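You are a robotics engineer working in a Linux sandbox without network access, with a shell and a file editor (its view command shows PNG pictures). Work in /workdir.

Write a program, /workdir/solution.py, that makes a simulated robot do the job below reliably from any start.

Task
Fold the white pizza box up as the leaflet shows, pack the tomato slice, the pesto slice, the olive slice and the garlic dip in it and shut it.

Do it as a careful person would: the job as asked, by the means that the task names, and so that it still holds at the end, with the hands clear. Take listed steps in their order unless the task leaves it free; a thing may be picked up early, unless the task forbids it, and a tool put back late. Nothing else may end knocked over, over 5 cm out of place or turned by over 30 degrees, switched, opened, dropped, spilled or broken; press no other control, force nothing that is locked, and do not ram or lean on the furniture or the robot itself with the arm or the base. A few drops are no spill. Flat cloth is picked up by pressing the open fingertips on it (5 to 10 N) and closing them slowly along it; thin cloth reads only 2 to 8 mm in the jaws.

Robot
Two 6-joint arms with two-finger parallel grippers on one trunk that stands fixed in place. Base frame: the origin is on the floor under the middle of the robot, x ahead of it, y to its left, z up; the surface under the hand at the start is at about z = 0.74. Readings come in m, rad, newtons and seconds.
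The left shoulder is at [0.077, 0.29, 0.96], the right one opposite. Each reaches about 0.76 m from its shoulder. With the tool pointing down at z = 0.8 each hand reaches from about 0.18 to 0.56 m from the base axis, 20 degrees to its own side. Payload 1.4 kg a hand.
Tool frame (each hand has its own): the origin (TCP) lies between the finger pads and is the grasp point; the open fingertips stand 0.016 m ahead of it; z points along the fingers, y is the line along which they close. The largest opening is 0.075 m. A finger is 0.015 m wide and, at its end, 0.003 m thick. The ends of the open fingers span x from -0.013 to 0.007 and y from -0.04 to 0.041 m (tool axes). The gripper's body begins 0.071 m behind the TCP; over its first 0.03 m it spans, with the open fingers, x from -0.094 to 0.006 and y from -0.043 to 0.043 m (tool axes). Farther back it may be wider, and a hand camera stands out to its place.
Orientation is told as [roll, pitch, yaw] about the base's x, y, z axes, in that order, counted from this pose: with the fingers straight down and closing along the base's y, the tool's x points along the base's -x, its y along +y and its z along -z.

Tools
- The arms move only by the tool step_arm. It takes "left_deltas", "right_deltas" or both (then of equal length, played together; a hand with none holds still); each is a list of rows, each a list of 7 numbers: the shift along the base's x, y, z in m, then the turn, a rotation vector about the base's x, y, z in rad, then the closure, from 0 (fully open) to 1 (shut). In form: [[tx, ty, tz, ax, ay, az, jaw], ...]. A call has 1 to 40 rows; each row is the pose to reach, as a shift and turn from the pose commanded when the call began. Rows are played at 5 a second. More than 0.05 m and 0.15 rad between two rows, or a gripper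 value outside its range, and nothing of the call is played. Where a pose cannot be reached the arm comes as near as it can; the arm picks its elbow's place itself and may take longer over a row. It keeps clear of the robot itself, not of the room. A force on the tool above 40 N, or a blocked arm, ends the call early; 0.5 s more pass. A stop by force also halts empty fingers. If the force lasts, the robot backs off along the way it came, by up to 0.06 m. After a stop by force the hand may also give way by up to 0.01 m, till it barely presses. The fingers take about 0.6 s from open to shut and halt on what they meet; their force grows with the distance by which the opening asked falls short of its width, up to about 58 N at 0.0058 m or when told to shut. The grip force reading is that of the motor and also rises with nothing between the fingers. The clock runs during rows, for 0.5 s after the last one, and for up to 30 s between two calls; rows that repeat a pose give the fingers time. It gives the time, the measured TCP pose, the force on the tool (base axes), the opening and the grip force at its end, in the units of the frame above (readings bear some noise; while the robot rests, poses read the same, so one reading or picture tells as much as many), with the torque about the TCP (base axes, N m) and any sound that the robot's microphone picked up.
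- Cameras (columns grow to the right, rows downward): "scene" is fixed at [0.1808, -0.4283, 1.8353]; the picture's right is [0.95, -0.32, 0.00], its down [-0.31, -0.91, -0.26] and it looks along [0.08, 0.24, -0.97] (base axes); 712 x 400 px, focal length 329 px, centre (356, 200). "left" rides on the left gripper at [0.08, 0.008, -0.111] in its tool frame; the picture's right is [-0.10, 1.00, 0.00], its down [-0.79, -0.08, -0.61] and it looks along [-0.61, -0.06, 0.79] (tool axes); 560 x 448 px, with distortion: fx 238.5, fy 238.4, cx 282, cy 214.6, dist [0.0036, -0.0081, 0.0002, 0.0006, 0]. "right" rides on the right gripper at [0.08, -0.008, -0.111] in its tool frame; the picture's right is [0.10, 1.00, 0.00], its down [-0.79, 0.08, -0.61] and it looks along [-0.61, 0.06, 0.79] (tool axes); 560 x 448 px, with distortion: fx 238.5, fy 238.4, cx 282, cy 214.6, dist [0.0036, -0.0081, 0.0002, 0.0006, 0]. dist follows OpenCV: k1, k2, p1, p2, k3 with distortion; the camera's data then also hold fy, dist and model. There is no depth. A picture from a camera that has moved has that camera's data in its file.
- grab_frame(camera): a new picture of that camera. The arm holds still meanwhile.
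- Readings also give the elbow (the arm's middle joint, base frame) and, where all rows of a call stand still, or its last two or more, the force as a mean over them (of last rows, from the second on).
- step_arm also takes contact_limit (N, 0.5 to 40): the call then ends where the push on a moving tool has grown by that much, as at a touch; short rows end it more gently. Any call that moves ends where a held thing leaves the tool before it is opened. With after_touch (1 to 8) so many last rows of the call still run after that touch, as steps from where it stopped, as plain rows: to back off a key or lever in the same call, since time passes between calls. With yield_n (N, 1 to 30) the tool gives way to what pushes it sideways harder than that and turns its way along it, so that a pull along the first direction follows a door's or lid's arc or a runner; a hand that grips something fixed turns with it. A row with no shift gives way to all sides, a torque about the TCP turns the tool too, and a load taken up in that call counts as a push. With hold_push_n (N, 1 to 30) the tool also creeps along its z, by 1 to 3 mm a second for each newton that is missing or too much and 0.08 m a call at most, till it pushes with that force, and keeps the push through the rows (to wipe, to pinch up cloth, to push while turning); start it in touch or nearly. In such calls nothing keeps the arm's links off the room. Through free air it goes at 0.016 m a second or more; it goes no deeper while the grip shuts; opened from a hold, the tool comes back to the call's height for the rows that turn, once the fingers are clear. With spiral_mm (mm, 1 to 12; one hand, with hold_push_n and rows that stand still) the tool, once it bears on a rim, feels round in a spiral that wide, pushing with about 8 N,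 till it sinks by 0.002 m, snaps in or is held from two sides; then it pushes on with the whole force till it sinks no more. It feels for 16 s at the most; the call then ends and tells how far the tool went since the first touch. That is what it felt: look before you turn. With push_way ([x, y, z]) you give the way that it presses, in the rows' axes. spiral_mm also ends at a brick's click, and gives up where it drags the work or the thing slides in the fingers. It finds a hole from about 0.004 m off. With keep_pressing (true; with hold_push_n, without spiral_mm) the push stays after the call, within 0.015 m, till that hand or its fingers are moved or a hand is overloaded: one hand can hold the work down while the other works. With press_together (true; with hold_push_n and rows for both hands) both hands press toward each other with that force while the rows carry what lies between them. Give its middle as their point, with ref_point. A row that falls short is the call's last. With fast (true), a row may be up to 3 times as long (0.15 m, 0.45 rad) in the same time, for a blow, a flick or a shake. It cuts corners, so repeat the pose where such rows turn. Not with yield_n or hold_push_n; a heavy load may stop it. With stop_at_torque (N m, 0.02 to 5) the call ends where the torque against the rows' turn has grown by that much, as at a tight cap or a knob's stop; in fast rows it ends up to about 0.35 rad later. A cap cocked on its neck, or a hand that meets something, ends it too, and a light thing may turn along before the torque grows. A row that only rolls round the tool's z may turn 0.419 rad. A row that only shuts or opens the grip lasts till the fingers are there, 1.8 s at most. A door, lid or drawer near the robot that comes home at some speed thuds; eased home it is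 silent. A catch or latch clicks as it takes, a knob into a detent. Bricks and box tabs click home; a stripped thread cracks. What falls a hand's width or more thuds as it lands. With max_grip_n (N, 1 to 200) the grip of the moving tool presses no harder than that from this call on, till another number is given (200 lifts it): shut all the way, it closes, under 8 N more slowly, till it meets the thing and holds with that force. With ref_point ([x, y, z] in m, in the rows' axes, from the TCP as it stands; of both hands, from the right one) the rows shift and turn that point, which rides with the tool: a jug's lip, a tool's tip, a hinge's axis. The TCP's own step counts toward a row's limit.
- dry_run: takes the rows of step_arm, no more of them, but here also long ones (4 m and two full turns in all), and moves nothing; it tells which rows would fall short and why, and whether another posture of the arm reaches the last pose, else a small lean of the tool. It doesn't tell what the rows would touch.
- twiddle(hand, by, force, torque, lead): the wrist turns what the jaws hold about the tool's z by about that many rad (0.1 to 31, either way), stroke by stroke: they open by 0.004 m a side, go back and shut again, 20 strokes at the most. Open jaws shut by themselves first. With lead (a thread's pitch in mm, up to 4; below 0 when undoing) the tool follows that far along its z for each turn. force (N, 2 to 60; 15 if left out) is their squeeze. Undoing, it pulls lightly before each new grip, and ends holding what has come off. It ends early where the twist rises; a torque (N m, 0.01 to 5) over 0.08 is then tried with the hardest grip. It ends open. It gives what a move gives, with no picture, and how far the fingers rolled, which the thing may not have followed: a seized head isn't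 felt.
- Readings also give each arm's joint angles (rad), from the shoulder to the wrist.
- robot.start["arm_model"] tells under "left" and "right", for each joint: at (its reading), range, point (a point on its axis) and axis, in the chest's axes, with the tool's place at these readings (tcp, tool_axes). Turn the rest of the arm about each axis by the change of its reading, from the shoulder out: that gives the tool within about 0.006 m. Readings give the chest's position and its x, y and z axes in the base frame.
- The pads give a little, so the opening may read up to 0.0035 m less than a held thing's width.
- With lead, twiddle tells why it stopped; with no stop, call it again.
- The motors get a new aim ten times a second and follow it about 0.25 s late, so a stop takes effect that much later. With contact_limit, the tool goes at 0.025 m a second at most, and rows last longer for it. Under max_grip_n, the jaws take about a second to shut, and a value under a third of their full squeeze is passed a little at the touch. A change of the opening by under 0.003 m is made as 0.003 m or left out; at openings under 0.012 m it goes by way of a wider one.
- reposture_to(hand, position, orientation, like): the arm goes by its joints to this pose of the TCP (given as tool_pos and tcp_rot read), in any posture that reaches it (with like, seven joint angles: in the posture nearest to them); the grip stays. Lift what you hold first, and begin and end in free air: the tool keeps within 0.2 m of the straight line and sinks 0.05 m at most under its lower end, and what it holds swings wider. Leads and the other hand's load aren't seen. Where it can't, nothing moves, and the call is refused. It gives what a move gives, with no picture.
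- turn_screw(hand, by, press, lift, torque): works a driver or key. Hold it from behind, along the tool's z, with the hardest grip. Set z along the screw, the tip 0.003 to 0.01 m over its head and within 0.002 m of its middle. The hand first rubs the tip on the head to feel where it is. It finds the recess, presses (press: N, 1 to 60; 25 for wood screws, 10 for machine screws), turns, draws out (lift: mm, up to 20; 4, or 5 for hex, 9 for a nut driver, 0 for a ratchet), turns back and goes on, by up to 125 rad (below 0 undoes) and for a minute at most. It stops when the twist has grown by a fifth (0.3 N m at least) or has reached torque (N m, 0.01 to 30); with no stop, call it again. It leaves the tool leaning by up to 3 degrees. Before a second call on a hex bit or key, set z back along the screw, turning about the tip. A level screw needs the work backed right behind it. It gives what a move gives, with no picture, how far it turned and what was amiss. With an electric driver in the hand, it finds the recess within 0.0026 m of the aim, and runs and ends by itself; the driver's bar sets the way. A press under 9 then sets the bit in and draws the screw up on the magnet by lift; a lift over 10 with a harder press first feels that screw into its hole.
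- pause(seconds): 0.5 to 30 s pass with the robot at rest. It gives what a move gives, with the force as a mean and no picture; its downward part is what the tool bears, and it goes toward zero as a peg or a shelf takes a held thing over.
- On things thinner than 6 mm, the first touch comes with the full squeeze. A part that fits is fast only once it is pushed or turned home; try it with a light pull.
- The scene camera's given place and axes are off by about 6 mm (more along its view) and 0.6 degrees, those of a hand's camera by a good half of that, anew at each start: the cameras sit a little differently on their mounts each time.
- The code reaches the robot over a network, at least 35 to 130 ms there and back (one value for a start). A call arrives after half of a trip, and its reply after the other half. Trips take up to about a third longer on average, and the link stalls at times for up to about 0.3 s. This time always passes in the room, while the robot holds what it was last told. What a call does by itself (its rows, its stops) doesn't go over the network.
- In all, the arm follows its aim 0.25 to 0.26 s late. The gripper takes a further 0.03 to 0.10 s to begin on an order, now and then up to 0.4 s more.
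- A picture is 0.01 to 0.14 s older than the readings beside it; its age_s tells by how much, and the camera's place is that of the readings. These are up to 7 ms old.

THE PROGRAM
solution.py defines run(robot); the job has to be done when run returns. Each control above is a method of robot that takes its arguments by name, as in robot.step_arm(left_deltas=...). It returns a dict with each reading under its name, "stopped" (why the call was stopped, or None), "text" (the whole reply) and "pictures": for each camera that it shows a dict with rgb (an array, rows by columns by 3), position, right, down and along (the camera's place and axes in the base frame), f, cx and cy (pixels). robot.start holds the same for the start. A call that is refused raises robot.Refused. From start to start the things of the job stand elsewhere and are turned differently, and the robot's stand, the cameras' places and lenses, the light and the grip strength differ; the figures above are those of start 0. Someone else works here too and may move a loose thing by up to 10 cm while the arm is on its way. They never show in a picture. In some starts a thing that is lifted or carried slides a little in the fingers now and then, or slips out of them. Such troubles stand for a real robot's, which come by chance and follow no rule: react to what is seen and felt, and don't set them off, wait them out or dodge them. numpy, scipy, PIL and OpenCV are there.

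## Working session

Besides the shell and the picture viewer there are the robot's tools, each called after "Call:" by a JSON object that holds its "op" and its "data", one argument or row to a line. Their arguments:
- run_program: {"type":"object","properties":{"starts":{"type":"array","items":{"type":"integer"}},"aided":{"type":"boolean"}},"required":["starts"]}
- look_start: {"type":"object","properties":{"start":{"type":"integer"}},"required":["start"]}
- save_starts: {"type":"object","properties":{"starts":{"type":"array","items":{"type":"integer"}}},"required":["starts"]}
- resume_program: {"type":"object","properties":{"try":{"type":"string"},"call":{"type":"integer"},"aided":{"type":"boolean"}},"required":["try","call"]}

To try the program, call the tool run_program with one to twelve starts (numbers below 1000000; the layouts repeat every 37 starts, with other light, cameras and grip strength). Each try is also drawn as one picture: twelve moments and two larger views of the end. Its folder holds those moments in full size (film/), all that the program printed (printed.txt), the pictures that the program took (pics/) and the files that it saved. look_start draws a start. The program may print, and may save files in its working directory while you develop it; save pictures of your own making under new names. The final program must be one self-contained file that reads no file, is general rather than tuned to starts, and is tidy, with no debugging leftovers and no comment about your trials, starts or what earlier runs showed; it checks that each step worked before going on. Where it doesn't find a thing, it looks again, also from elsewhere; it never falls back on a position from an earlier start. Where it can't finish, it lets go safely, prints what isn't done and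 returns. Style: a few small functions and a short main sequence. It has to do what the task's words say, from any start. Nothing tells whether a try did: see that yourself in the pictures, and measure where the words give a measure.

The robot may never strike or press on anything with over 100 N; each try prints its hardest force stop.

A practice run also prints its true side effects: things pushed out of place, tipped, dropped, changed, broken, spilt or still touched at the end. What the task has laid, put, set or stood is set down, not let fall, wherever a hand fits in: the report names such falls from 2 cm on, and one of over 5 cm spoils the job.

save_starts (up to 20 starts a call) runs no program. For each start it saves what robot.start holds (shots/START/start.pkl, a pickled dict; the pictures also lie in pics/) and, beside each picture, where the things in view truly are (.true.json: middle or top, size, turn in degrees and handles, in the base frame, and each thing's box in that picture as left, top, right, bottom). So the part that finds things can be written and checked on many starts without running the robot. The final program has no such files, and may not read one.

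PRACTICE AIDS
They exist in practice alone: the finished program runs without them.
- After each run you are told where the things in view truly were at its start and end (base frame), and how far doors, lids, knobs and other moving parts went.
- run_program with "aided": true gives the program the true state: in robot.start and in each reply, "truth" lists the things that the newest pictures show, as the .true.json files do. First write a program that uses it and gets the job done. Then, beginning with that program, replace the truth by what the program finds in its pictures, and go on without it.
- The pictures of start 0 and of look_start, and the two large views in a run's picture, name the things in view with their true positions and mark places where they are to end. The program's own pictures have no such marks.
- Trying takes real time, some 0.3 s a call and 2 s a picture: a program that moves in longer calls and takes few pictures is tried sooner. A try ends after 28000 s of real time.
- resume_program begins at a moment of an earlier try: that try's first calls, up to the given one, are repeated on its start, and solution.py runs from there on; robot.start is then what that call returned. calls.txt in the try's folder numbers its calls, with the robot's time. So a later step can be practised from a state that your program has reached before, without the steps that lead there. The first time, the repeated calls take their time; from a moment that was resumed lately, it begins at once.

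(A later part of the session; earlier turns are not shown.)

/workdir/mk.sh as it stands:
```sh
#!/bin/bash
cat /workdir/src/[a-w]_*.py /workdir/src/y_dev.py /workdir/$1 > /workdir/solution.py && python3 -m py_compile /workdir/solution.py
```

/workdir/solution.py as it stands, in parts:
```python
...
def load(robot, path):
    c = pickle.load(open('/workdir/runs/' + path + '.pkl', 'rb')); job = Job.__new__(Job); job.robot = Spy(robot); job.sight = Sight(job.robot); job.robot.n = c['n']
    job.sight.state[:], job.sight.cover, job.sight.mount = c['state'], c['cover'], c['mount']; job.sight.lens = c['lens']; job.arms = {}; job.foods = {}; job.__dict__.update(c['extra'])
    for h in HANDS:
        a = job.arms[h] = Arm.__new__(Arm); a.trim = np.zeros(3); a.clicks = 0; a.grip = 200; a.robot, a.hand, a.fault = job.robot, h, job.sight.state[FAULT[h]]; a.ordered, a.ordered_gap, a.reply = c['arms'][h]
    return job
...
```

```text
truly, parts that move: white pizza box front wall turns from 90 (shut) to 0 (open) degrees: -0 at the start, -0 to -0 on the way, -0 at the end; white pizza box wall top turns from 90 (shut) to 0 (open) degrees: -0 at the start, -0 to -0 on the way, -0 at the end; white pizza box right front ear turns from 90 (shut) to 0 (open) degrees: -0 at the start, -0 to -0 on the way, -0 at the end; white pizza box inner wall turns from 90 (shut) to 0 (open) degrees: 0 at the start, 0 to 0 on the way, 0 at the end; white pizza box right side turns from 90 (shut) to 0 (open) degrees: 0 at the start, 0 to 0 on the way, 0 at the end; white pizza box left front ear turns from 90 (shut) to 0 (open) degrees: -0 at the start, -0 to -0 on the way, -0 at the end; white pizza box left side turns from 90 (shut) to 0 (open) degrees: 0 at the start, 0 to 0 on the way, 0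 at the end; white pizza box back wall turns from 90 (shut) to 0 (open) degrees: -0 at the start, -0 to -0 on the way, -0 at the end
Traceback (most recent call last):
  File "solution.py", line 1637, in run
    _run(Spy(robot)); print('=' * 2600)
    ~~~~^^^^^^^^^^^^
  File "solution.py", line 1629, in run
    _run(Spy(robot)); print('=' * 2600)
    ~~~~^^^^^^^^^^^^
  File "solution.py", line 1629, in run
    _run(Spy(robot)); print('=' * 2600)
    ~~~~^^^^^^^^^^^^
  File "solution.py", line 1629, in run
    _run(Spy(robot)); print('=' * 2600)
    ~~~~^^^^^^^^^^^^
  File "solution.py", line 1577, in __init__
    def __init__(s, robot): s.r, s.start, s.Refused, s.T, s.n, s.last = robot, robot.start, robot.Refused, {}, 0, robot.start; s.upd(robot.start)
                                                                                                                               ~~~~~^^^^^^^^^^^^^
RecursionError: maximum recursion depth exceeded

start 6: the program crashed; ended at 0 s after 0 calls; force stops 0; side effects: none; picture: runs/071_start6/film.png
truly, at the start (base frame, m): white pizza box middle [0.388, -0.128, 0.741], turned -154.0 degrees; tomato slice middle [0.269, 0.141, 0.749], turned -174.0 degrees; white pizza box inside top [0.388, -0.129, 0.743], turned -154.0 degrees; pesto slice middle [0.26, 0.364, 0.749], turned -144.0 degrees; olive slice middle [0.568, 0.151, 0.749], turned -164.0 degrees; garlic dip middle [0.41, 0.23, 0.751], turned 164.0 degrees; white pizza box right front ear middle [0.228, -0.068, 0.741], turned to -0.0 degrees (shut 90.0, open 0.0); white pizza box front wall middle [0.334, -0.017, 0.741], turned to -0.0 degrees (shut 90.0, open 0.0); white pizza box wall top middle [0.322, 0.01, 0.741], turned to -0.0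 degrees (shut 90.0, open 0.0); white pizza box inner wall middle [0.309, 0.037, 0.741], turned to -0.0 degrees (shut 90.0, open 0.0); white pizza box right side middle [0.281, -0.179, 0.741], turned to 0.0 degrees (shut 90.0, open 0.0); white pizza box left front ear middle [0.441, 0.034, 0.741], turned to -0.0 degrees (shut 90.0, open 0.0); white pizza box left side middle [0.494, -0.077, 0.741], turned to 0.0 degrees (shut 90.0, open 0.0); white pizza box right back ear middle [0.334, -0.289, 0.741], turned to 0.0 degrees (shut 90.0, open 0.0); white pizza box back wall middle [0.441, -0.239, 0.741], turned to -0.0 degrees (shut 90.0, open 0.0); white pizza box left back ear middle [0.547, -0.187, 0.741], turned to 0.0 degrees (shut 90.0, open 0.0)
truly, at the end (base frame, m): white pizza box middle [0.388, -0.128, 0.741], turned -154.0 degrees; tomato slice middle [0.269, 0.141, 0.749], turned -174.0 degrees; white pizza box inside top [0.388, -0.129, 0.743], turned -154.0 degrees; pesto slice middle [0.26, 0.364, 0.749], turned -144.0 degrees; olive slice middle [0.568, 0.151, 0.749], turned -164.0 degrees; garlic dip middle [0.41, 0.23, 0.751], turned 164.0 degrees; white pizza box right front ear middle [0.228, -0.068, 0.741], turned to -0.0 degrees (shut 90.0, open 0.0); white pizza box front wall middle [0.334, -0.017, 0.741], turned to -0.0 degrees (shut 90.0, open 0.0); white pizza box wall top middle [0.322, 0.01, 0.741], turned to -0.0 degrees (shut 90.0, open 0.0); white pizza box inner wall middle [0.309, 0.037, 0.741], turned to -0.0 degrees (shut 90.0, open 0.0); white pizza box right side middle [0.281, -0.179, 0.741], turned to 0.0 degrees (shut 90.0, open 0.0); white pizza box left front ear middle [0.441, 0.034, 0.741], turned to -0.0 degrees (shut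 90.0, open 0.0); white pizza box left side middle [0.494, -0.077, 0.741], turned to 0.0 degrees (shut 90.0, open 0.0); white pizza box right back ear middle [0.334, -0.289, 0.741], turned to 0.0 degrees (shut 90.0, open 0.0); white pizza box back wall middle [0.441, -0.239, 0.741], turned to -0.0 degrees (shut 90.0, open 0.0); white pizza box left back ear middle [0.547, -0.187, 0.741], turned to 0.0 degrees (shut 90.0, open 0.0)
truly, parts that move: white pizza box right front ear turns from 90 (shut) to 0 (open) degrees: -0 at the start, -0 to -0 on the way, -0 at the end; white pizza box front wall turns from 90 (shut) to 0 (open) degrees: -0 at the start, -0 to -0 on the way, -0 at the end; white pizza box wall top turns from 90 (shut) to 0 (open) degrees: -0 at the start, -0 to -0 on the way, -0 at the end; white pizza box inner wall turns from 90 (shut) to 0 (open) degrees: -0 at the start, -0 to -0 on the way, -0 at the end; white pizza box right side turns from 90 (shut) to 0 (open) degrees: 0 at the start, 0 to 0 on the way, 0 at the end; white pizza box left front ear turns from 90 (shut) to 0 (open) degrees: -0 at the start, -0 to -0 on the way, -0 at the end; white pizza box left side turns from 90 (shut) to 0 (open) degrees: 0 at the start, 0 to 0 on the way, 0 at the end; white pizza box right back ear turns from 90 (shut) to 0 (open) degrees: 0 at the start, 0 to 0 on the way, 0 at the end
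Traceback (most recent call last):
  File "solution.py", line 1637, in run
    _run(Spy(robot)); print('=' * 2600)
    ~~~~^^^^^^^^^^^^
  File "solution.py", line 1629, in run
    _run(Spy(robot)); print('=' * 2600)
    ~~~~^^^^^^^^^^^^
  File "solution.py", line 1629, in run
    _run(Spy(robot)); print('=' * 2600)
    ~~~~^^^^^^^^^^^^
  File "solution.py", line 1629, in run
    _run(Spy(robot)); print('=' * 2600)
    ~~~~^^^^^^^^^^^^
  File "solution.py", line 1577, in __init__
    def __init__(s, robot): s.r, s.start, s.Refused, s.T, s.n, s.last = robot, robot.start, robot.Refused, {}, 0, robot.start; s.upd(robot.start)
                                                                                                                               ~~~~~^^^^^^^^^^^^^
RecursionError: maximum recursion depth exceeded

start 9: the program crashed; ended at 0 s after 0 calls; force stops 0; side effects: none; picture: runs/071_start9/film.png
truly, at the start (base frame, m): white pizza box middle [0.445, -0.194, 0.741], turned 156.0 degrees; tomato slice middle [0.347, 0.036, 0.749], turned 90.0 degrees; white pizza box inside top [0.444, -0.196, 0.743], turned 156.0 degrees; pesto slice middle [0.417, 0.245, 0.749], turned 101.0 degrees; olive slice middle [0.659, 0.149, 0.749], turned -147.0 degrees; garlic dip middle [0.519, 0.081, 0.751], turned -103.0 degrees; white pizza box right side middle [0.337, -0.147, 0.741], turned to 0.0 degrees (shut 90.0, open 0.0); white pizza box right back ear middle [0.288, -0.259, 0.741], turned to 0.0 degrees (shut 90.0, open 0.0); white pizza box back wall middle [0.395, -0.307, 0.741], turned to -0.0 degrees (shut 90.0, open 0.0); white pizza box right front ear middle [0.386, -0.035, 0.741], turned to -0.0 degrees (shut 90.0, open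 0.0); white pizza box front wall middle [0.495, -0.081, 0.741], turned to -0.0 degrees (shut 90.0, open 0.0); white pizza box wall top middle [0.507, -0.054, 0.741], turned to -0.0 degrees (shut 90.0, open 0.0); white pizza box left side middle [0.553, -0.242, 0.741], turned to 0.0 degrees (shut 90.0, open 0.0); white pizza box right lid wing middle [0.248, -0.375, 0.741], turned to 0.0 degrees (shut 90.0, open 0.0); white pizza box inner wall middle [0.518, -0.027, 0.741], turned to 0.0 degrees (shut 90.0, open 0.0); white pizza box left back ear middle [0.504, -0.354, 0.741], turned to 0.0 degrees (shut 90.0, open 0.0)
truly, at the end (base frame, m): white pizza box middle [0.445, -0.194, 0.741], turned 156.0 degrees; tomato slice middle [0.347, 0.036, 0.749], turned 90.0 degrees; white pizza box inside top [0.444, -0.196, 0.743], turned 156.0 degrees; pesto slice middle [0.417, 0.245, 0.749], turned 101.0 degrees; olive slice middle [0.659, 0.149, 0.749], turned -147.0 degrees; garlic dip middle [0.519, 0.081, 0.751], turned -103.0 degrees; white pizza box right side middle [0.337, -0.147, 0.741], turned to 0.0 degrees (shut 90.0, open 0.0); white pizza box right back ear middle [0.288, -0.259, 0.741], turned to 0.0 degrees (shut 90.0, open 0.0); white pizza box back wall middle [0.395, -0.307, 0.741], turned to -0.0 degrees (shut 90.0, open 0.0); white pizza box right front ear middle [0.386, -0.035, 0.741], turned to -0.0 degrees (shut 90.0, open 0.0); white pizza box front wall middle [0.495, -0.081, 0.741], turned to -0.0 degrees (shut 90.0, open 0.0); white pizza box wall top middle [0.507, -0.054, 0.741], turned to -0.0 degrees (shut 90.0, open 0.0); white pizza box left side middle [0.553, -0.242, 0.741], turned to 0.0 degrees (shut 90.0, open 0.0); white pizza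 box right lid wing middle [0.248, -0.375, 0.741], turned to 0.0 degrees (shut 90.0, open 0.0); white pizza box inner wall middle [0.518, -0.027, 0.741], turned to 0.0 degrees (shut 90.0, open 0.0); white pizza box left back ear middle [0.504, -0.354, 0.741], turned to 0.0 degrees (shut 90.0, open 0.0)
truly, parts that move: white pizza box right side turns from 90 (shut) to 0 (open) degrees: 0 at the start, 0 to 0 on the way, 0 at the end; white pizza box right back ear turns from 90 (shut) to 0 (open) degrees: 0 at the start, 0 to 0 on the way, 0 at the end; white pizza box back wall turns from 90 (shut) to 0 (open) degrees: -0 at the start, -0 to -0 on the way, -0 at the end; white pizza box right front ear turns from 90 (shut) to 0 (open) degrees: -0 at the start, -0 to -0 on the way, -0 at the end; white pizza box front wall turns from 90 (shut) to 0 (open) degrees: -0 at the start, -0 to -0 on the way, -0 at the end; white pizza box wall top turns from 90 (shut) to 0 (open) degrees: -0 at the start, -0 to -0 on the way, -0 at the end; white pizza box left side turns from 90 (shut) to 0 (open) degrees: 0 at the start, 0 to 0 on the way, 0 at the end; white pizza box right lid wing turns from 90 (shut) to 0 (open) degrees: 0 at the start, 0 to 0 on the way, 0 at the end
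Traceback (most recent call last):
  File "solution.py", line 1637, in run
    _run(Spy(robot)); print('=' * 2600)
    ~~~~^^^^^^^^^^^^
  File "solution.py", line 1629, in run
    _run(Spy(robot)); print('=' * 2600)
    ~~~~^^^^^^^^^^^^
  File "solution.py", line 1629, in run
    _run(Spy(robot)); print('=' * 2600)
    ~~~~^^^^^^^^^^^^
  File "solution.py", line 1629, in run
    _run(Spy(robot)); print('=' * 2600)
    ~~~~^^^^^^^^^^^^
  File "solution.py", line 1577, in __init__
    def __init__(s, robot): s.r, s.start, s.Refused, s.T, s.n, s.last = robot, robot.start, robot.Refused, {}, 0, robot.start; s.upd(robot.start)
                                                                                                                               ~~~~~^^^^^^^^^^^^^
RecursionError: maximum recursion depth exceeded

start 10: the program crashed; ended at 0 s after 0 calls; force stops 0; side effects: none; picture: runs/071_start10/film.png
truly, at the start (base frame, m): white pizza box middle [0.449, -0.251, 0.741], turned 169.0 degrees; tomato slice middle [0.435, 0.062, 0.749], turned 157.0 degrees; white pizza box inside top [0.448, -0.252, 0.743], turned 169.0 degrees; pesto slice middle [0.339, 0.167, 0.749], turned 177.0 degrees; olive slice middle [0.532, 0.21, 0.749], turned 94.0 degrees; garlic dip middle [0.247, -0.073, 0.751], turned -59.0 degrees; white pizza box right front ear middle [0.357, -0.108, 0.741], turned to -0.0 degrees (shut 90.0, open 0.0); white pizza box right side middle [0.333, -0.228, 0.741], turned to 0.0 degrees (shut 90.0, open 0.0); white pizza box front wall middle [0.473, -0.13, 0.741], turned to -0.0 degrees (shut 90.0, open 0.0); white pizza box wall top middle [0.478, -0.1, 0.741], turned to -0.0 degrees (shut 90.0, open 0.0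); white pizza box inner wall middle [0.484, -0.072, 0.741], turned to -0.0 degrees (shut 90.0, open 0.0); white pizza box right back ear middle [0.309, -0.348, 0.741], turned to 0.0 degrees (shut 90.0, open 0.0); white pizza box back wall middle [0.425, -0.372, 0.741], turned to -0.0 degrees (shut 90.0, open 0.0); white pizza box left front ear middle [0.588, -0.153, 0.741], turned to -0.0 degrees (shut 90.0, open 0.0); white pizza box left side middle [0.565, -0.273, 0.741], turned to 0.0 degrees (shut 90.0, open 0.0); white pizza box right lid wing middle [0.296, -0.47, 0.741], turned to 0.0 degrees (shut 90.0, open 0.0)
truly, at the end (base frame, m): white pizza box middle [0.449, -0.251, 0.741], turned 169.0 degrees; tomato slice middle [0.435, 0.062, 0.749], turned 157.0 degrees; white pizza box inside top [0.448, -0.252, 0.743], turned 169.0 degrees; pesto slice middle [0.339, 0.167, 0.749], turned 177.0 degrees; olive slice middle [0.532, 0.21, 0.749], turned 94.0 degrees; garlic dip middle [0.247, -0.073, 0.751], turned -59.0 degrees; white pizza box right front ear middle [0.357, -0.108, 0.741], turned to -0.0 degrees (shut 90.0, open 0.0); white pizza box right side middle [0.333, -0.228, 0.741], turned to 0.0 degrees (shut 90.0, open 0.0); white pizza box front wall middle [0.473, -0.13, 0.741], turned to -0.0 degrees (shut 90.0, open 0.0); white pizza box wall top middle [0.478, -0.1, 0.741], turned to -0.0 degrees (shut 90.0, open 0.0); white pizza box inner wall middle [0.484, -0.072, 0.741], turned to -0.0 degrees (shut 90.0, open 0.0); white pizza box right back ear middle [0.309, -0.348, 0.741], turned to 0.0 degrees (shut 90.0, open 0.0); white pizza box back wall middle [0.425, -0.372, 0.741], turned to -0.0 degrees (shut 90.0, open 0.0); white pizza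 box left front ear middle [0.588, -0.153, 0.741], turned to -0.0 degrees (shut 90.0, open 0.0); white pizza box left side middle [0.565, -0.273, 0.741], turned to 0.0 degrees (shut 90.0, open 0.0); white pizza box right lid wing middle [0.296, -0.47, 0.741], turned to 0.0 degrees (shut 90.0, open 0.0)
truly, parts that move: white pizza box right front ear turns from 90 (shut) to 0 (open) degrees: -0 at the start, -0 to -0 on the way, -0 at the end; white pizza box right side turns from 90 (shut) to 0 (open) degrees: 0 at the start, 0 to 0 on the way, 0 at the end; white pizza box front wall turns from 90 (shut) to 0 (open) degrees: -0 at the start, -0 to -0 on the way, -0 at the end; white pizza box wall top turns from 90 (shut) to 0 (open) degrees: -0 at the start, -0 to -0 on the way, -0 at the end; white pizza box inner wall turns from 90 (shut) to 0 (open) degrees: -0 at the start, -0 to -0 on the way, -0 at the end; white pizza box right back ear turns from 90 (shut) to 0 (open) degrees: 0 at the start, 0 to 0 on the way, 0 at the end; white pizza box back wall turns from 90 (shut) to 0 (open) degrees: -0 at the start, -0 to -0 on the way, -0 at the end; white pizza box left front ear turns from 90 (shut) to 0 (open) degrees: -0 at the start, -0 to -0 on the way, -0 at the end
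Traceback (most recent call last):
  File "solution.py", line 1637, in run
    _run(Spy(robot)); print('=' * 2600)
    ~~~~^^^^^^^^^^^^
  File "solution.py", line 1629, in run
    _run(Spy(robot)); print('=' * 2600)
    ~~~~^^^^^^^^^^^^
  File "solution.py", line 1629, in run
    _run(Spy(robot)); print('=' * 2600)
    ~~~~^^^^^^^^^^^^
  File "solution.py", line 1629, in run
    _run(Spy(robot)); print('=' * 2600)
    ~~~~^^^^^^^^^^^^
  File "solution.py", line 1577, in __init__
    def __init__(s, robot): s.r, s.start, s.Refused, s.T, s.n, s.last = robot, robot.start, robot.Refused, {}, 0, robot.start; s.upd(robot.start)
                                                                                                                               ~~~~~^^^^^^^^^^^^^
RecursionError: maximum recursion depth exceeded

start 11: the program crashed; ended at 0 s after 0 calls; force stops 0; side effects: none; picture: runs/071_start11/film.png
truly, at the start (base frame, m): white pizza box middle [0.489, -0.209, 0.741], turned -178.0 degrees; tomato slice middle [0.404, 0.312, 0.749], turned 76.0 degrees; white pizza box inside top [0.489, -0.211, 0.743], turned -178.0 degrees; pesto slice middle [0.407, 0.156, 0.749], turned -32.0 degrees; olive slice middle [0.286, -0.09, 0.749], turned -174.0 degrees; garlic dip middle [0.585, 0.104, 0.751], turned -164.0 degrees; white pizza box right side middle [0.371, -0.214, 0.741], turned to 0.0 degrees (shut 90.0, open 0.0); white pizza box right back ear middle [0.376, -0.337, 0.741], turned to 0.0 degrees (shut 90.0, open 0.0); white pizza box right front ear middle [0.366, -0.092, 0.741], turned to -0.0 degrees (shut 90.0, open 0.0); white pizza box back wall middle [0.494, -0.333, 0.741], turned to -0.0 degrees (shut 90.0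, open 0.0); white pizza box front wall middle [0.484, -0.086, 0.741], turned to -0.0 degrees (shut 90.0, open 0.0); white pizza box wall top middle [0.483, -0.056, 0.741], turned to -0.0 degrees (shut 90.0, open 0.0); white pizza box inner wall middle [0.482, -0.027, 0.741], turned to -0.0 degrees (shut 90.0, open 0.0); white pizza box right lid wing middle [0.391, -0.458, 0.741], turned to 0.0 degrees (shut 90.0, open 0.0); white pizza box left side middle [0.607, -0.205, 0.741], turned to 0.0 degrees (shut 90.0, open 0.0); white pizza box lid middle [0.499, -0.451, 0.741], turned to 0.0 degrees (shut 90.0, open 0.0)
truly, at the end (base frame, m): white pizza box middle [0.489, -0.209, 0.741], turned -178.0 degrees; tomato slice middle [0.404, 0.312, 0.749], turned 76.0 degrees; white pizza box inside top [0.489, -0.211, 0.743], turned -178.0 degrees; pesto slice middle [0.407, 0.156, 0.749], turned -32.0 degrees; olive slice middle [0.286, -0.09, 0.749], turned -174.0 degrees; garlic dip middle [0.585, 0.104, 0.751], turned -164.0 degrees; white pizza box right side middle [0.371, -0.214, 0.741], turned to 0.0 degrees (shut 90.0, open 0.0); white pizza box right back ear middle [0.376, -0.337, 0.741], turned to 0.0 degrees (shut 90.0, open 0.0); white pizza box right front ear middle [0.366, -0.092, 0.741], turned to -0.0 degrees (shut 90.0, open 0.0); white pizza box back wall middle [0.494, -0.333, 0.741], turned to -0.0 degrees (shut 90.0, open 0.0); white pizza box front wall middle [0.484, -0.086, 0.741], turned to -0.0 degrees (shut 90.0, open 0.0); white pizza box wall top middle [0.483, -0.056, 0.741], turned to -0.0 degrees (shut 90.0, open 0.0); white pizza box inner wall middle [0.482, -0.027, 0.741], turned to -0.0 degrees (shut 90.0, open 0.0); white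 pizza box right lid wing middle [0.391, -0.458, 0.741], turned to 0.0 degrees (shut 90.0, open 0.0); white pizza box left side middle [0.607, -0.205, 0.741], turned to 0.0 degrees (shut 90.0, open 0.0); white pizza box lid middle [0.499, -0.451, 0.741], turned to 0.0 degrees (shut 90.0, open 0.0)
truly, parts that move: white pizza box right side turns from 90 (shut) to 0 (open) degrees: 0 at the start, 0 to 0 on the way, 0 at the end; white pizza box right back ear turns from 90 (shut) to 0 (open) degrees: 0 at the start, 0 to 0 on the way, 0 at the end; white pizza box right front ear turns from 90 (shut) to 0 (open) degrees: -0 at the start, -0 to -0 on the way, -0 at the end; white pizza box back wall turns from 90 (shut) to 0 (open) degrees: -0 at the start, -0 to -0 on the way, -0 at the end; white pizza box front wall turns from 90 (shut) to 0 (open) degrees: -0 at the start, -0 to -0 on the way, -0 at the end; white pizza box wall top turns from 90 (shut) to 0 (open) degrees: -0 at the start, -0 to -0 on the way, -0 at the end; white pizza box inner wall turns from 90 (shut) to 0 (open) degrees: -0 at the start, -0 to -0 on the way, -0 at the end; white pizza box right lid wing turns from 90 (shut) to 0 (open) degrees: 0 at the start, 0 to 0 on the way, 0 at the end
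Traceback (most recent call last):
  File "solution.py", line 1637, in run
    _run(Spy(robot)); print('=' * 2600)
    ~~~~^^^^^^^^^^^^
  File "solution.py", line 1629, in run
    _run(Spy(robot)); print('=' * 2600)
    ~~~~^^^^^^^^^^^^
  File "solution.py", line 1629, in run
    _run(Spy(robot)); print('=' * 2600)
    ~~~~^^^^^^^^^^^^
  File "solution.py", line 1629, in run
    _run(Spy(robot)); print('=' * 2600)
    ~~~~^^^^^^^^^^^^
  File "solution.py", line 1577, in __init__
    def __init__(s, robot): s.r, s.start, s.Refused, s.T, s.n, s.last = robot, robot.start, robot.Refused, {}, 0, robot.start; s.upd(robot.start)
                                                                                                                               ~~~~~^^^^^^^^^^^^^
RecursionError: maximum recursion depth exceeded

start 14: the program crashed; ended at 0 s after 0 calls; force stops 0; side effects: none; picture: runs/071_start14/film.png
truly, at the start (base frame, m): white pizza box middle [0.434, -0.385, 0.741], turned 175.0 degrees; tomato slice middle [0.358, 0.06, 0.749], turned -32.0 degrees; white pizza box inside top [0.433, -0.386, 0.743], turned 175.0 degrees; pesto slice middle [0.589, -0.084, 0.749], turned -131.0 degrees; olive slice middle [0.629, 0.153, 0.749], turned -18.0 degrees; garlic dip middle [0.379, -0.059, 0.751], turned 125.0 degrees; white pizza box right front ear middle [0.328, -0.252, 0.741], turned to -0.0 degrees (shut 90.0, open 0.0); white pizza box front wall middle [0.445, -0.262, 0.741], turned to -0.0 degrees (shut 90.0, open 0.0); white pizza box right side middle [0.316, -0.374, 0.741], turned to 0.0 degrees (shut 90.0, open 0.0); white pizza box wall top middle [0.448, -0.232, 0.741], turned to -0.0 degrees (shut 90.0, open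 0.0); white pizza box inner wall middle [0.451, -0.203, 0.741], turned to -0.0 degrees (shut 90.0, open 0.0); white pizza box left front ear middle [0.563, -0.274, 0.741], turned to -0.0 degrees (shut 90.0, open 0.0); white pizza box right back ear middle [0.304, -0.496, 0.741], turned to 0.0 degrees (shut 90.0, open 0.0); white pizza box left side middle [0.551, -0.396, 0.741], turned to 0.0 degrees (shut 90.0, open 0.0); white pizza box back wall middle [0.422, -0.507, 0.741], turned to -0.0 degrees (shut 90.0, open 0.0); white pizza box left back ear middle [0.539, -0.518, 0.741], turned to 0.0 degrees (shut 90.0, open 0.0)
truly, at the end (base frame, m): white pizza box middle [0.434, -0.385, 0.741], turned 175.0 degrees; tomato slice middle [0.358, 0.06, 0.749], turned -32.0 degrees; white pizza box inside top [0.433, -0.386, 0.743], turned 175.0 degrees; pesto slice middle [0.589, -0.084, 0.749], turned -131.0 degrees; olive slice middle [0.629, 0.153, 0.749], turned -18.0 degrees; garlic dip middle [0.379, -0.059, 0.751], turned 125.0 degrees; white pizza box right front ear middle [0.328, -0.252, 0.741], turned to -0.0 degrees (shut 90.0, open 0.0); white pizza box front wall middle [0.445, -0.262, 0.741], turned to -0.0 degrees (shut 90.0, open 0.0); white pizza box right side middle [0.316, -0.374, 0.741], turned to 0.0 degrees (shut 90.0, open 0.0); white pizza box wall top middle [0.448, -0.232, 0.741], turned to -0.0 degrees (shut 90.0, open 0.0); white pizza box inner wall middle [0.451, -0.203, 0.741], turned to -0.0 degrees (shut 90.0, open 0.0); white pizza box left front ear middle [0.563, -0.274, 0.741], turned to -0.0 degrees (shut 90.0, open 0.0); white pizza box right back ear middle [0.304, -0.496, 0.741], turned to 0.0 degrees (shut 90.0, open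 0.0); white pizza box left side middle [0.551, -0.396, 0.741], turned to 0.0 degrees (shut 90.0, open 0.0); white pizza box back wall middle [0.422, -0.507, 0.741], turned to -0.0 degrees (shut 90.0, open 0.0); white pizza box left back ear middle [0.539, -0.518, 0.741], turned to 0.0 degrees (shut 90.0, open 0.0)
truly, parts that move: white pizza box right front ear turns from 90 (shut) to 0 (open) degrees: -0 at the start, -0 to -0 on the way, -0 at the end; white pizza box front wall turns from 90 (shut) to 0 (open) degrees: -0 at the start, -0 to -0 on the way, -0 at the end; white pizza box right side turns from 90 (shut) to 0 (open) degrees: 0 at the start, 0 to 0 on the way, 0 at the end; white pizza box wall top turns from 90 (shut) to 0 (open) degrees: -0 at the start, -0 to -0 on the way, -0 at the end; white pizza box inner wall turns from 90 (shut) to 0 (open) degrees: -0 at the start, -0 to -0 on the way, -0 at the end; white pizza box left front ear turns from 90 (shut) to 0 (open) degrees: -0 at the start, -0 to -0 on the way, -0 at the end; white pizza box right back ear turns from 90 (shut) to 0 (open) degrees: 0 at the start, 0 to 0 on the way, 0 at the end; white pizza box left side turns from 90 (shut) to 0 (open) degrees: 0 at the start, 0 to 0 on the way, 0 at the end
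Traceback (most recent call last):
  File "solution.py", line 1637, in run
    _run(Spy(robot)); print('=' * 2600)
    ~~~~^^^^^^^^^^^^
  File "solution.py", line 1629, in run
    _run(Spy(robot)); print('=' * 2600)
    ~~~~^^^^^^^^^^^^
  File "solution.py", line 1629, in run
    _run(Spy(robot)); print('=' * 2600)
    ~~~~^^^^^^^^^^^^
  File "solution.py", line 1629, in run
    _run(Spy(robot)); print('=' * 2600)
    ~~~~^^^^^^^^^^^^
  File "solution.py", line 1577, in __init__
    def __init__(s, robot): s.r, s.start, s.Refused, s.T, s.n, s.last = robot, robot.start, robot.Refused, {}, 0, robot.start; s.upd(robot.start)
                                                                                                                               ~~~~~^^^^^^^^^^^^^
RecursionError: maximum recursion depth exceeded

start 15: the program crashed; ended at 0 s after 0 calls; force stops 0; side effects: none; picture: runs/071_start15/film.png
truly, at the start (base frame, m): white pizza box middle [0.393, -0.274, 0.741], turned -162.0 degrees; tomato slice middle [0.282, 0.219, 0.749], turned -92.0 degrees; white pizza box inside top [0.394, -0.276, 0.743], turned -162.0 degrees; pesto slice middle [0.266, 0.038, 0.749], turned -163.0 degrees; olive slice middle [0.47, 0.021, 0.749], turned -68.0 degrees; garlic dip middle [0.397, 0.125, 0.751], turned 91.0 degrees; white pizza box right side middle [0.28, -0.31, 0.741], turned to 0.0 degrees (shut 90.0, open 0.0); white pizza box right front ear middle [0.244, -0.193, 0.741], turned to 0.0 degrees (shut 90.0, open 0.0); white pizza box front wall middle [0.356, -0.157, 0.741], turned to 0.0 degrees (shut 90.0, open 0.0); white pizza box wall top middle [0.347, -0.128, 0.742], turned to -0.0 degrees (shut 90.0, open 0.0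); white pizza box inner wall middle [0.338, -0.1, 0.742], turned to 0.0 degrees (shut 90.0, open 0.0); white pizza box left side middle [0.506, -0.239, 0.741], turned to 0.0 degrees (shut 90.0, open 0.0); white pizza box right back ear middle [0.318, -0.427, 0.741], turned to 0.0 degrees (shut 90.0, open 0.0); white pizza box left front ear middle [0.469, -0.122, 0.742], turned to -0.0 degrees (shut 90.0, open 0.0); white pizza box back wall middle [0.43, -0.392, 0.741], turned to 0.0 degrees (shut 90.0, open 0.0); white pizza box left back ear middle [0.543, -0.355, 0.741], turned to 0.0 degrees (shut 90.0, open 0.0)
truly, at the end (base frame, m): white pizza box middle [0.393, -0.274, 0.741], turned -162.0 degrees; tomato slice middle [0.282, 0.219, 0.749], turned -92.0 degrees; white pizza box inside top [0.394, -0.276, 0.743], turned -162.0 degrees; pesto slice middle [0.266, 0.038, 0.749], turned -163.0 degrees; olive slice middle [0.47, 0.021, 0.749], turned -68.0 degrees; garlic dip middle [0.397, 0.125, 0.751], turned 91.0 degrees; white pizza box right side middle [0.28, -0.31, 0.741], turned to 0.0 degrees (shut 90.0, open 0.0); white pizza box right front ear middle [0.244, -0.193, 0.741], turned to 0.0 degrees (shut 90.0, open 0.0); white pizza box front wall middle [0.356, -0.157, 0.741], turned to 0.0 degrees (shut 90.0, open 0.0); white pizza box wall top middle [0.347, -0.128, 0.742], turned to -0.0 degrees (shut 90.0, open 0.0); white pizza box inner wall middle [0.338, -0.1, 0.742], turned to 0.0 degrees (shut 90.0, open 0.0); white pizza box left side middle [0.506, -0.239, 0.741], turned to 0.0 degrees (shut 90.0, open 0.0); white pizza box right back ear middle [0.318, -0.427, 0.741], turned to 0.0 degrees (shut 90.0, open 0.0); white pizza box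 left front ear middle [0.469, -0.122, 0.742], turned to -0.0 degrees (shut 90.0, open 0.0); white pizza box back wall middle [0.43, -0.392, 0.741], turned to 0.0 degrees (shut 90.0, open 0.0); white pizza box left back ear middle [0.543, -0.355, 0.741], turned to 0.0 degrees (shut 90.0, open 0.0)
truly, parts that move: white pizza box right side turns from 90 (shut) to 0 (open) degrees: 0 at the start, 0 to 0 on the way, 0 at the end; white pizza box right front ear turns from 90 (shut) to 0 (open) degrees: 0 at the start, 0 to 0 on the way, 0 at the end; white pizza box front wall turns from 90 (shut) to 0 (open) degrees: 0 at the start, 0 to 0 on the way, 0 at the end; white pizza box wall top turns from 90 (shut) to 0 (open) degrees: -0 at the start, -0 to -0 on the way, -0 at the end; white pizza box inner wall turns from 90 (shut) to 0 (open) degrees: 0 at the start, 0 to 0 on the way, 0 at the end; white pizza box left side turns from 90 (shut) to 0 (open) degrees: 0 at the start, 0 to 0 on the way, 0 at the end; white pizza box right back ear turns from 90 (shut) to 0 (open) degrees: 0 at the start, 0 to 0 on the way, 0 at the end; white pizza box left front ear turns from 90 (shut) to 0 (open) degrees: -0 at the start, -0 to -0 on the way, -0 at the end
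Traceback (most recent call last):
  File "solution.py", line 1637, in run
    _run(Spy(robot)); print('=' * 2600)
    ~~~~^^^^^^^^^^^^
  File "solution.py", line 1629, in run
    _run(Spy(robot)); print('=' * 2600)
    ~~~~^^^^^^^^^^^^
  File "solution.py", line 1629, in run
    _run(Spy(robot)); print('=' * 2600)
    ~~~~^^^^^^^^^^^^
  File "solution.py", line 1629, in run
    _run(Spy(robot)); print('=' * 2600)
    ~~~~^^^^^^^^^^^^
  File "solution.py", line 1577, in __init__
    def __init__(s, robot): s.r, s.start, s.Refused, s.T, s.n, s.last = robot, robot.start, robot.Refused, {}, 0, robot.start; s.upd(robot.start)
                                                                                                                               ~~~~~^^^^^^^^^^^^^
RecursionError: maximum recursion depth exceeded

start 17: the program crashed; ended at 0 s after 0 calls; force stops 0; side effects: none; picture: runs/071_start17/film.png
truly, at the start (base frame, m): white pizza box middle [0.411, -0.225, 0.741], turned -155.0 degrees; tomato slice middle [0.248, 0.057, 0.749], turned -168.0 degrees; white pizza box inside top [0.411, -0.226, 0.743], turned -155.0 degrees; pesto slice middle [0.299, 0.264, 0.749], turned 119.0 degrees; olive slice middle [0.444, 0.127, 0.749], turned -87.0 degrees; garlic dip middle [0.362, 0.039, 0.751], turned -154.0 degrees; white pizza box right front ear middle [0.252, -0.164, 0.741], turned to -0.0 degrees (shut 90.0, open 0.0); white pizza box front wall middle [0.359, -0.113, 0.741], turned to -0.0 degrees (shut 90.0, open 0.0); white pizza box wall top middle [0.346, -0.086, 0.741], turned to -0.0 degrees (shut 90.0, open 0.0); white pizza box inner wall middle [0.333, -0.059, 0.741], turned to -0.0 degrees (shut 90.0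, open 0.0); white pizza box right side middle [0.304, -0.275, 0.741], turned to 0.0 degrees (shut 90.0, open 0.0); white pizza box left front ear middle [0.466, -0.064, 0.741], turned to -0.0 degrees (shut 90.0, open 0.0); white pizza box left side middle [0.518, -0.175, 0.741], turned to 0.0 degrees (shut 90.0, open 0.0); white pizza box right back ear middle [0.356, -0.386, 0.741], turned to 0.0 degrees (shut 90.0, open 0.0); white pizza box back wall middle [0.463, -0.337, 0.741], turned to -0.0 degrees (shut 90.0, open 0.0); white pizza box left back ear middle [0.57, -0.286, 0.741], turned to 0.0 degrees (shut 90.0, open 0.0)
truly, at the end (base frame, m): white pizza box middle [0.411, -0.225, 0.741], turned -155.0 degrees; tomato slice middle [0.248, 0.057, 0.749], turned -168.0 degrees; white pizza box inside top [0.411, -0.226, 0.743], turned -155.0 degrees; pesto slice middle [0.299, 0.264, 0.749], turned 119.0 degrees; olive slice middle [0.444, 0.127, 0.749], turned -87.0 degrees; garlic dip middle [0.362, 0.039, 0.751], turned -154.0 degrees; white pizza box right front ear middle [0.252, -0.164, 0.741], turned to -0.0 degrees (shut 90.0, open 0.0); white pizza box front wall middle [0.359, -0.113, 0.741], turned to -0.0 degrees (shut 90.0, open 0.0); white pizza box wall top middle [0.346, -0.086, 0.741], turned to -0.0 degrees (shut 90.0, open 0.0); white pizza box inner wall middle [0.333, -0.059, 0.741], turned to -0.0 degrees (shut 90.0, open 0.0); white pizza box right side middle [0.304, -0.275, 0.741], turned to 0.0 degrees (shut 90.0, open 0.0); white pizza box left front ear middle [0.466, -0.064, 0.741], turned to -0.0 degrees (shut 90.0, open 0.0); white pizza box left side middle [0.518, -0.175, 0.741], turned to 0.0 degrees (shut 90.0, open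 0.0); white pizza box right back ear middle [0.356, -0.386, 0.741], turned to 0.0 degrees (shut 90.0, open 0.0); white pizza box back wall middle [0.463, -0.337, 0.741], turned to -0.0 degrees (shut 90.0, open 0.0); white pizza box left back ear middle [0.57, -0.286, 0.741], turned to 0.0 degrees (shut 90.0, open 0.0)
truly, parts that move: white pizza box right front ear turns from 90 (shut) to 0 (open) degrees: -0 at the start, -0 to -0 on the way, -0 at the end; white pizza box front wall turns from 90 (shut) to 0 (open) degrees: -0 at the start, -0 to -0 on the way, -0 at the end; white pizza box wall top turns from 90 (shut) to 0 (open) degrees: -0 at the start, -0 to -0 on the way, -0 at the end; white pizza box inner wall turns from 90 (shut) to 0 (open) degrees: -0 at the start, -0 to -0 on the way, -0 at the end; white pizza box right side turns from 90 (shut) to 0 (open) degrees: 0 at the start, 0 to 0 on the way, 0 at the end; white pizza box left front ear turns from 90 (shut) to 0 (open) degrees: -0 at the start, -0 to -0 on the way, -0 at the end; white pizza box left side turns from 90 (shut) to 0 (open) degrees: 0 at the start, 0 to 0 on the way, 0 at the end; white pizza box right back ear turns from 90 (shut) to 0 (open) degrees: 0 at the start, 0 to 0 on the way, 0 at the end
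Traceback (most recent call last):
  File "solution.py", line 1637, in run
    _run(Spy(robot)); print('=' * 2600)
    ~~~~^^^^^^^^^^^^
  File "solution.py", line 1629, in run
    _run(Spy(robot)); print('=' * 2600)
    ~~~~^^^^^^^^^^^^
  File "solution.py", line 1629, in run
    _run(Spy(robot)); print('=' * 2600)
    ~~~~^^^^^^^^^^^^
  File "solution.py", line 1629, in run
    _run(Spy(robot)); print('=' * 2600)
    ~~~~^^^^^^^^^^^^
  File "solution.py", line 1577, in __init__
    def __init__(s, robot): s.r, s.start, s.Refused, s.T, s.n, s.last = robot, robot.start, robot.Refused, {}, 0, robot.start; s.upd(robot.start)
                                                                                                                               ~~~~~^^^^^^^^^^^^^
RecursionError: maximum recursion depth exceeded
```

```bash
cd /workdir; head -5 x3.py > x3.tmp; mv x3.tmp x3.py; cat x3.py; rm -rf runs/071_*; cat > smoke.py <<'E'
import runpy,pickle
class Stop(BaseException): pass
class R:
    Refused=KeyError; start=pickle.load(open('/workdir/shots/0/start.pkl','rb'))
    def pause(s,**k): raise Stop
try: runpy.run_path('/workdir/solution.py')['run'](R())
except Stop: print('smoke ok')
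E
./mk.sh x3.py; python3 smoke.py; python3 -m pyflakes solution.py 2>&1 | head
```

```text
_press = press_tabs
def press_tabs(job):
    if job.robot.pick(4) == 0 and not hasattr(job, 'forced'):
        job.forced = 1; print('FORCED', end=' '); return job.let_go('left')
    _press(job)
smoke ok
python3.13: No module named pyflakes
```

Call:
{"op": "run_program", "data": {
  "starts": [0,1,2,3,4,6,9,10,11,14,15,17],
  "aided": true
}}

```text
start 0: the program ran to its end; ended at 1791 s after 685 calls; force stops 7, the hardest at 55 N; side effects: none; picture: runs/072_start0/film.png
truly, at the start (base frame, m): white pizza box middle [0.356, -0.254, 0.741], turned 155.0 degrees; tomato slice middle [0.229, 0.033, 0.749], turned -2.0 degrees; white pizza box inside top [0.355, -0.255, 0.743], turned 155.0 degrees; pesto slice middle [0.22, 0.25, 0.749], turned 89.0 degrees; olive slice middle [0.483, 0.071, 0.749], turned -144.0 degrees; garlic dip middle [0.345, 0.232, 0.751], turned -24.0 degrees; white pizza box right front ear middle [0.3, -0.093, 0.741], turned to -0.0 degrees (shut 90.0, open 0.0); white pizza box right side middle [0.249, -0.205, 0.741], turned to 0.0 degrees (shut 90.0, open 0.0); white pizza box front wall middle [0.407, -0.142, 0.741], turned to -0.0 degrees (shut 90.0, open 0.0); white pizza box wall top middle [0.42, -0.115, 0.741], turned to -0.0 degrees (shut 90.0, open 0.0); white pizza box inner wall middle [0.432, -0.088, 0.741], turned to -0.0 degrees (shut 90.0, open 0.0); white pizza box right back ear middle [0.197, -0.316, 0.741], turned to 0.0 degrees (shut 90.0, open 0.0); white pizza box back wall middle [0.304, -0.366, 0.741], turned to -0.0 degrees (shut 90.0, open 0.0); white pizza box left front ear middle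 [0.514, -0.192, 0.741], turned to -0.0 degrees (shut 90.0, open 0.0); white pizza box left side middle [0.463, -0.303, 0.741], turned to 0.0 degrees (shut 90.0, open 0.0); white pizza box left back ear middle [0.412, -0.415, 0.741], turned to 0.0 degrees (shut 90.0, open 0.0)
truly, at the end (base frame, m): white pizza box middle [0.421, 0.142, 0.741], turned -145.0 degrees; tomato slice middle [0.483, 0.145, 0.752], turned 35.0 degrees; white pizza box inside top [0.422, 0.14, 0.743], turned -145.0 degrees; pesto slice middle [0.395, 0.083, 0.752], turned 37.0 degrees; olive slice middle [0.416, 0.152, 0.752], turned -144.0 degrees; garlic dip middle [0.464, 0.085, 0.754], turned -16.0 degrees; white pizza box right side middle [0.346, 0.089, 0.768], turned to 88.5 degrees (shut 90.0, open 0.0); white pizza box right back ear middle [0.424, 0.028, 0.769], turned to 86.0 degrees (shut 90.0, open 0.0); white pizza box right front ear middle [0.316, 0.182, 0.769], turned to 89.6 degrees (shut 90.0, open 0.0); white pizza box right lid wing middle [0.466, -0.078, 0.838], turned to 82.5 degrees (shut 90.0, open 0.0); white pizza box wall top middle [0.368, 0.218, 0.795], turned to 74.9 degrees (shut 90.0, open 0.0); white pizza box back wall middle [0.491, 0.042, 0.751], turned to 21.9 degrees (shut 90.0, open 0.0); white pizza box inner wall middle [0.37, 0.215, 0.77], turned to 104.1 degrees (shut 90.0, open 0.0); white pizza box front wall middle [0.366, 0.221, 0.768], turned to 89.7 degrees (shut 90.0, open 0.0); white pizza box left back ear middle [0.527, 0.1, 0.769], turned to 87.7 degrees (shut 90.0, open 0.0); white pizza box lid middle [0.545, -0.036, 0.82], turned to 17.9 degrees (shut 90.0, open 0.0)
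truly, parts that move: white pizza box right front ear turns from 90 (shut) to 0 (open) degrees: -0 at the start, -15 to 146.1 on the way, 89.6 at the end; white pizza box right side turns from 90 (shut) to 0 (open) degrees: 0 at the start, 0 to 143.3 on the way, 88.5 at the end; white pizza box front wall turns from 90 (shut) to 0 (open) degrees: -0 at the start, -0.1 to 90.6 on the way, 89.7 at the end; white pizza box wall top turns from 90 (shut) to 0 (open) degrees: -0 at the start, -0.1 to 79.8 on the way, 74.9 at the end; white pizza box inner wall turns from 90 (shut) to 0 (open) degrees: -0 at the start, -0.1 to 125.4 on the way, 104.1 at the end; white pizza box right back ear turns from 90 (shut) to 0 (open) degrees: 0 at the start, -15.3 to 145.4 on the way, 86 at the end; white pizza box back wall turns from 90 (shut) to 0 (open) degrees: -0 at the start, -0.2 to 90.6 on the way, 21.9 at the end; white pizza box left front ear turns from 90 (shut) to 0 (open) degrees: -0 at the start, -11.5 to 149.4 on the way, 89.9 at the end
===============================================================================================================================================================================================================================================================================================================================================================================================================================================================================================================================================================================================================================================================================================================================================================================================================================================================================================================================================================================================================================================================================================================================================================================================================================================================================================================================================================================================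====================================================================================================================================================================================================================================================================================================================================================================================================================================================================================================================================================================================================================================================================================================================================================================================================================================================================================================================================================================================================================================================================================================================================================================================================

start 1: the program ran to its end; ended at 1585 s after 610 calls; force stops 0; side effects: none; picture: runs/072_start1/film.png
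truly, at the start (base frame, m): white pizza box middle [0.375, -0.07, 0.741], turned 166.0 degrees; tomato slice middle [0.257, 0.181, 0.749], turned 94.0 degrees; white pizza box inside top [0.375, -0.072, 0.743], turned 166.0 degrees; pesto slice middle [0.425, 0.394, 0.749], turned -91.0 degrees; olive slice middle [0.442, 0.195, 0.749], turned 54.0 degrees; garlic dip middle [0.54, 0.325, 0.751], turned 80.0 degrees; white pizza box right side middle [0.261, -0.041, 0.741], turned to 0.0 degrees (shut 90.0, open 0.0); white pizza box right front ear middle [0.291, 0.078, 0.741], turned to -0.0 degrees (shut 90.0, open 0.0); white pizza box front wall middle [0.406, 0.05, 0.741], turned to -0.0 degrees (shut 90.0, open 0.0); white pizza box wall top middle [0.413, 0.079, 0.741], turned to -0.0 degrees (shut 90.0, open 0.0); white pizza box right back ear middle [0.231, -0.16, 0.741], turned to 0.0 degrees (shut 90.0, open 0.0); white pizza box inner wall middle [0.42, 0.107, 0.741], turned to -0.0 degrees (shut 90.0, open 0.0); white pizza box back wall middle [0.345, -0.19, 0.741], turned to -0.0 degrees (shut 90.0, open 0.0); white pizza box left side middle [0.49, -0.099, 0.741], turned to 0.0 degrees (shut 90.0, open 0.0); white pizza box left front ear middle [0.52, 0.02, 0.741], turned to -0.0 degrees (shut 90.0, open 0.0); white pizza box right lid wing middle [0.211, -0.281, 0.741], turned to 0.0 degrees (shut 90.0, open 0.0)
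truly, at the end (base frame, m): white pizza box middle [0.377, -0.094, 0.741], turned 179.0 degrees; tomato slice middle [0.429, -0.123, 0.752], turned -3.0 degrees; white pizza box inside top [0.377, -0.095, 0.743], turned 179.0 degrees; pesto slice middle [0.321, -0.121, 0.752], turned 180.0 degrees; olive slice middle [0.378, -0.075, 0.752], turned -1.0 degrees; garlic dip middle [0.375, -0.163, 0.754], turned 49.0 degrees; white pizza box right back ear middle [0.313, -0.185, 0.768], turned to 90.0 degrees (shut 90.0, open 0.0); white pizza box back wall middle [0.375, -0.19, 0.768], turned to 90.5 degrees (shut 90.0, open 0.0); white pizza box left back ear middle [0.437, -0.188, 0.768], turned to 90.4 degrees (shut 90.0, open 0.0); white pizza box lid middle [0.377, -0.098, 0.791], turned to 91.6 degrees (shut 90.0, open 0.0); white pizza box right lid wing middle [0.29, -0.093, 0.77], turned to 88.0 degrees (shut 90.0, open 0.0); white pizza box right side middle [0.286, -0.091, 0.768], turned to 89.5 degrees (shut 90.0, open 0.0); white pizza box wall top middle [0.38, 0.0, 0.795], turned to 87.7 degrees (shut 90.0, open 0.0); white pizza box right front ear middle [0.317, 0.001, 0.768], turned to 89.6 degrees (shut 90.0, open 0.0); white pizza box front wall middle [0.38, 0.003, 0.768], turned to 89.5 degrees (shut 90.0, open 0.0); white pizza box inner wall middle [0.38, -0.004, 0.769], turned to 91.5 degrees (shut 90.0, open 0.0)
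truly, parts that move: white pizza box right side turns from 90 (shut) to 0 (open) degrees: 0 at the start, 0 to 147.4 on the way, 89.5 at the end; white pizza box right front ear turns from 90 (shut) to 0 (open) degrees: -0 at the start, -26.6 to 147.7 on the way, 89.6 at the end; white pizza box front wall turns from 90 (shut) to 0 (open) degrees: -0 at the start, -0.1 to 90.5 on the way, 89.5 at the end; white pizza box wall top turns from 90 (shut) to 0 (open) degrees: -0 at the start, -0.1 to 89.7 on the way, 87.7 at the end; white pizza box right back ear turns from 90 (shut) to 0 (open) degrees: 0 at the start, -26.9 to 146.6 on the way, 90 at the end; white pizza box inner wall turns from 90 (shut) to 0 (open) degrees: -0 at the start, -0.1 to 122.1 on the way, 91.5 at the end; white pizza box back wall turns from 90 (shut) to 0 (open) degrees: -0 at the start, -0.3 to 90.5 on the way, 90.5 at the end; white pizza box left side turns from 90 (shut) to 0 (open) degrees: 0 at the start, 0 to 140.7 on the way, 89.5 at the end
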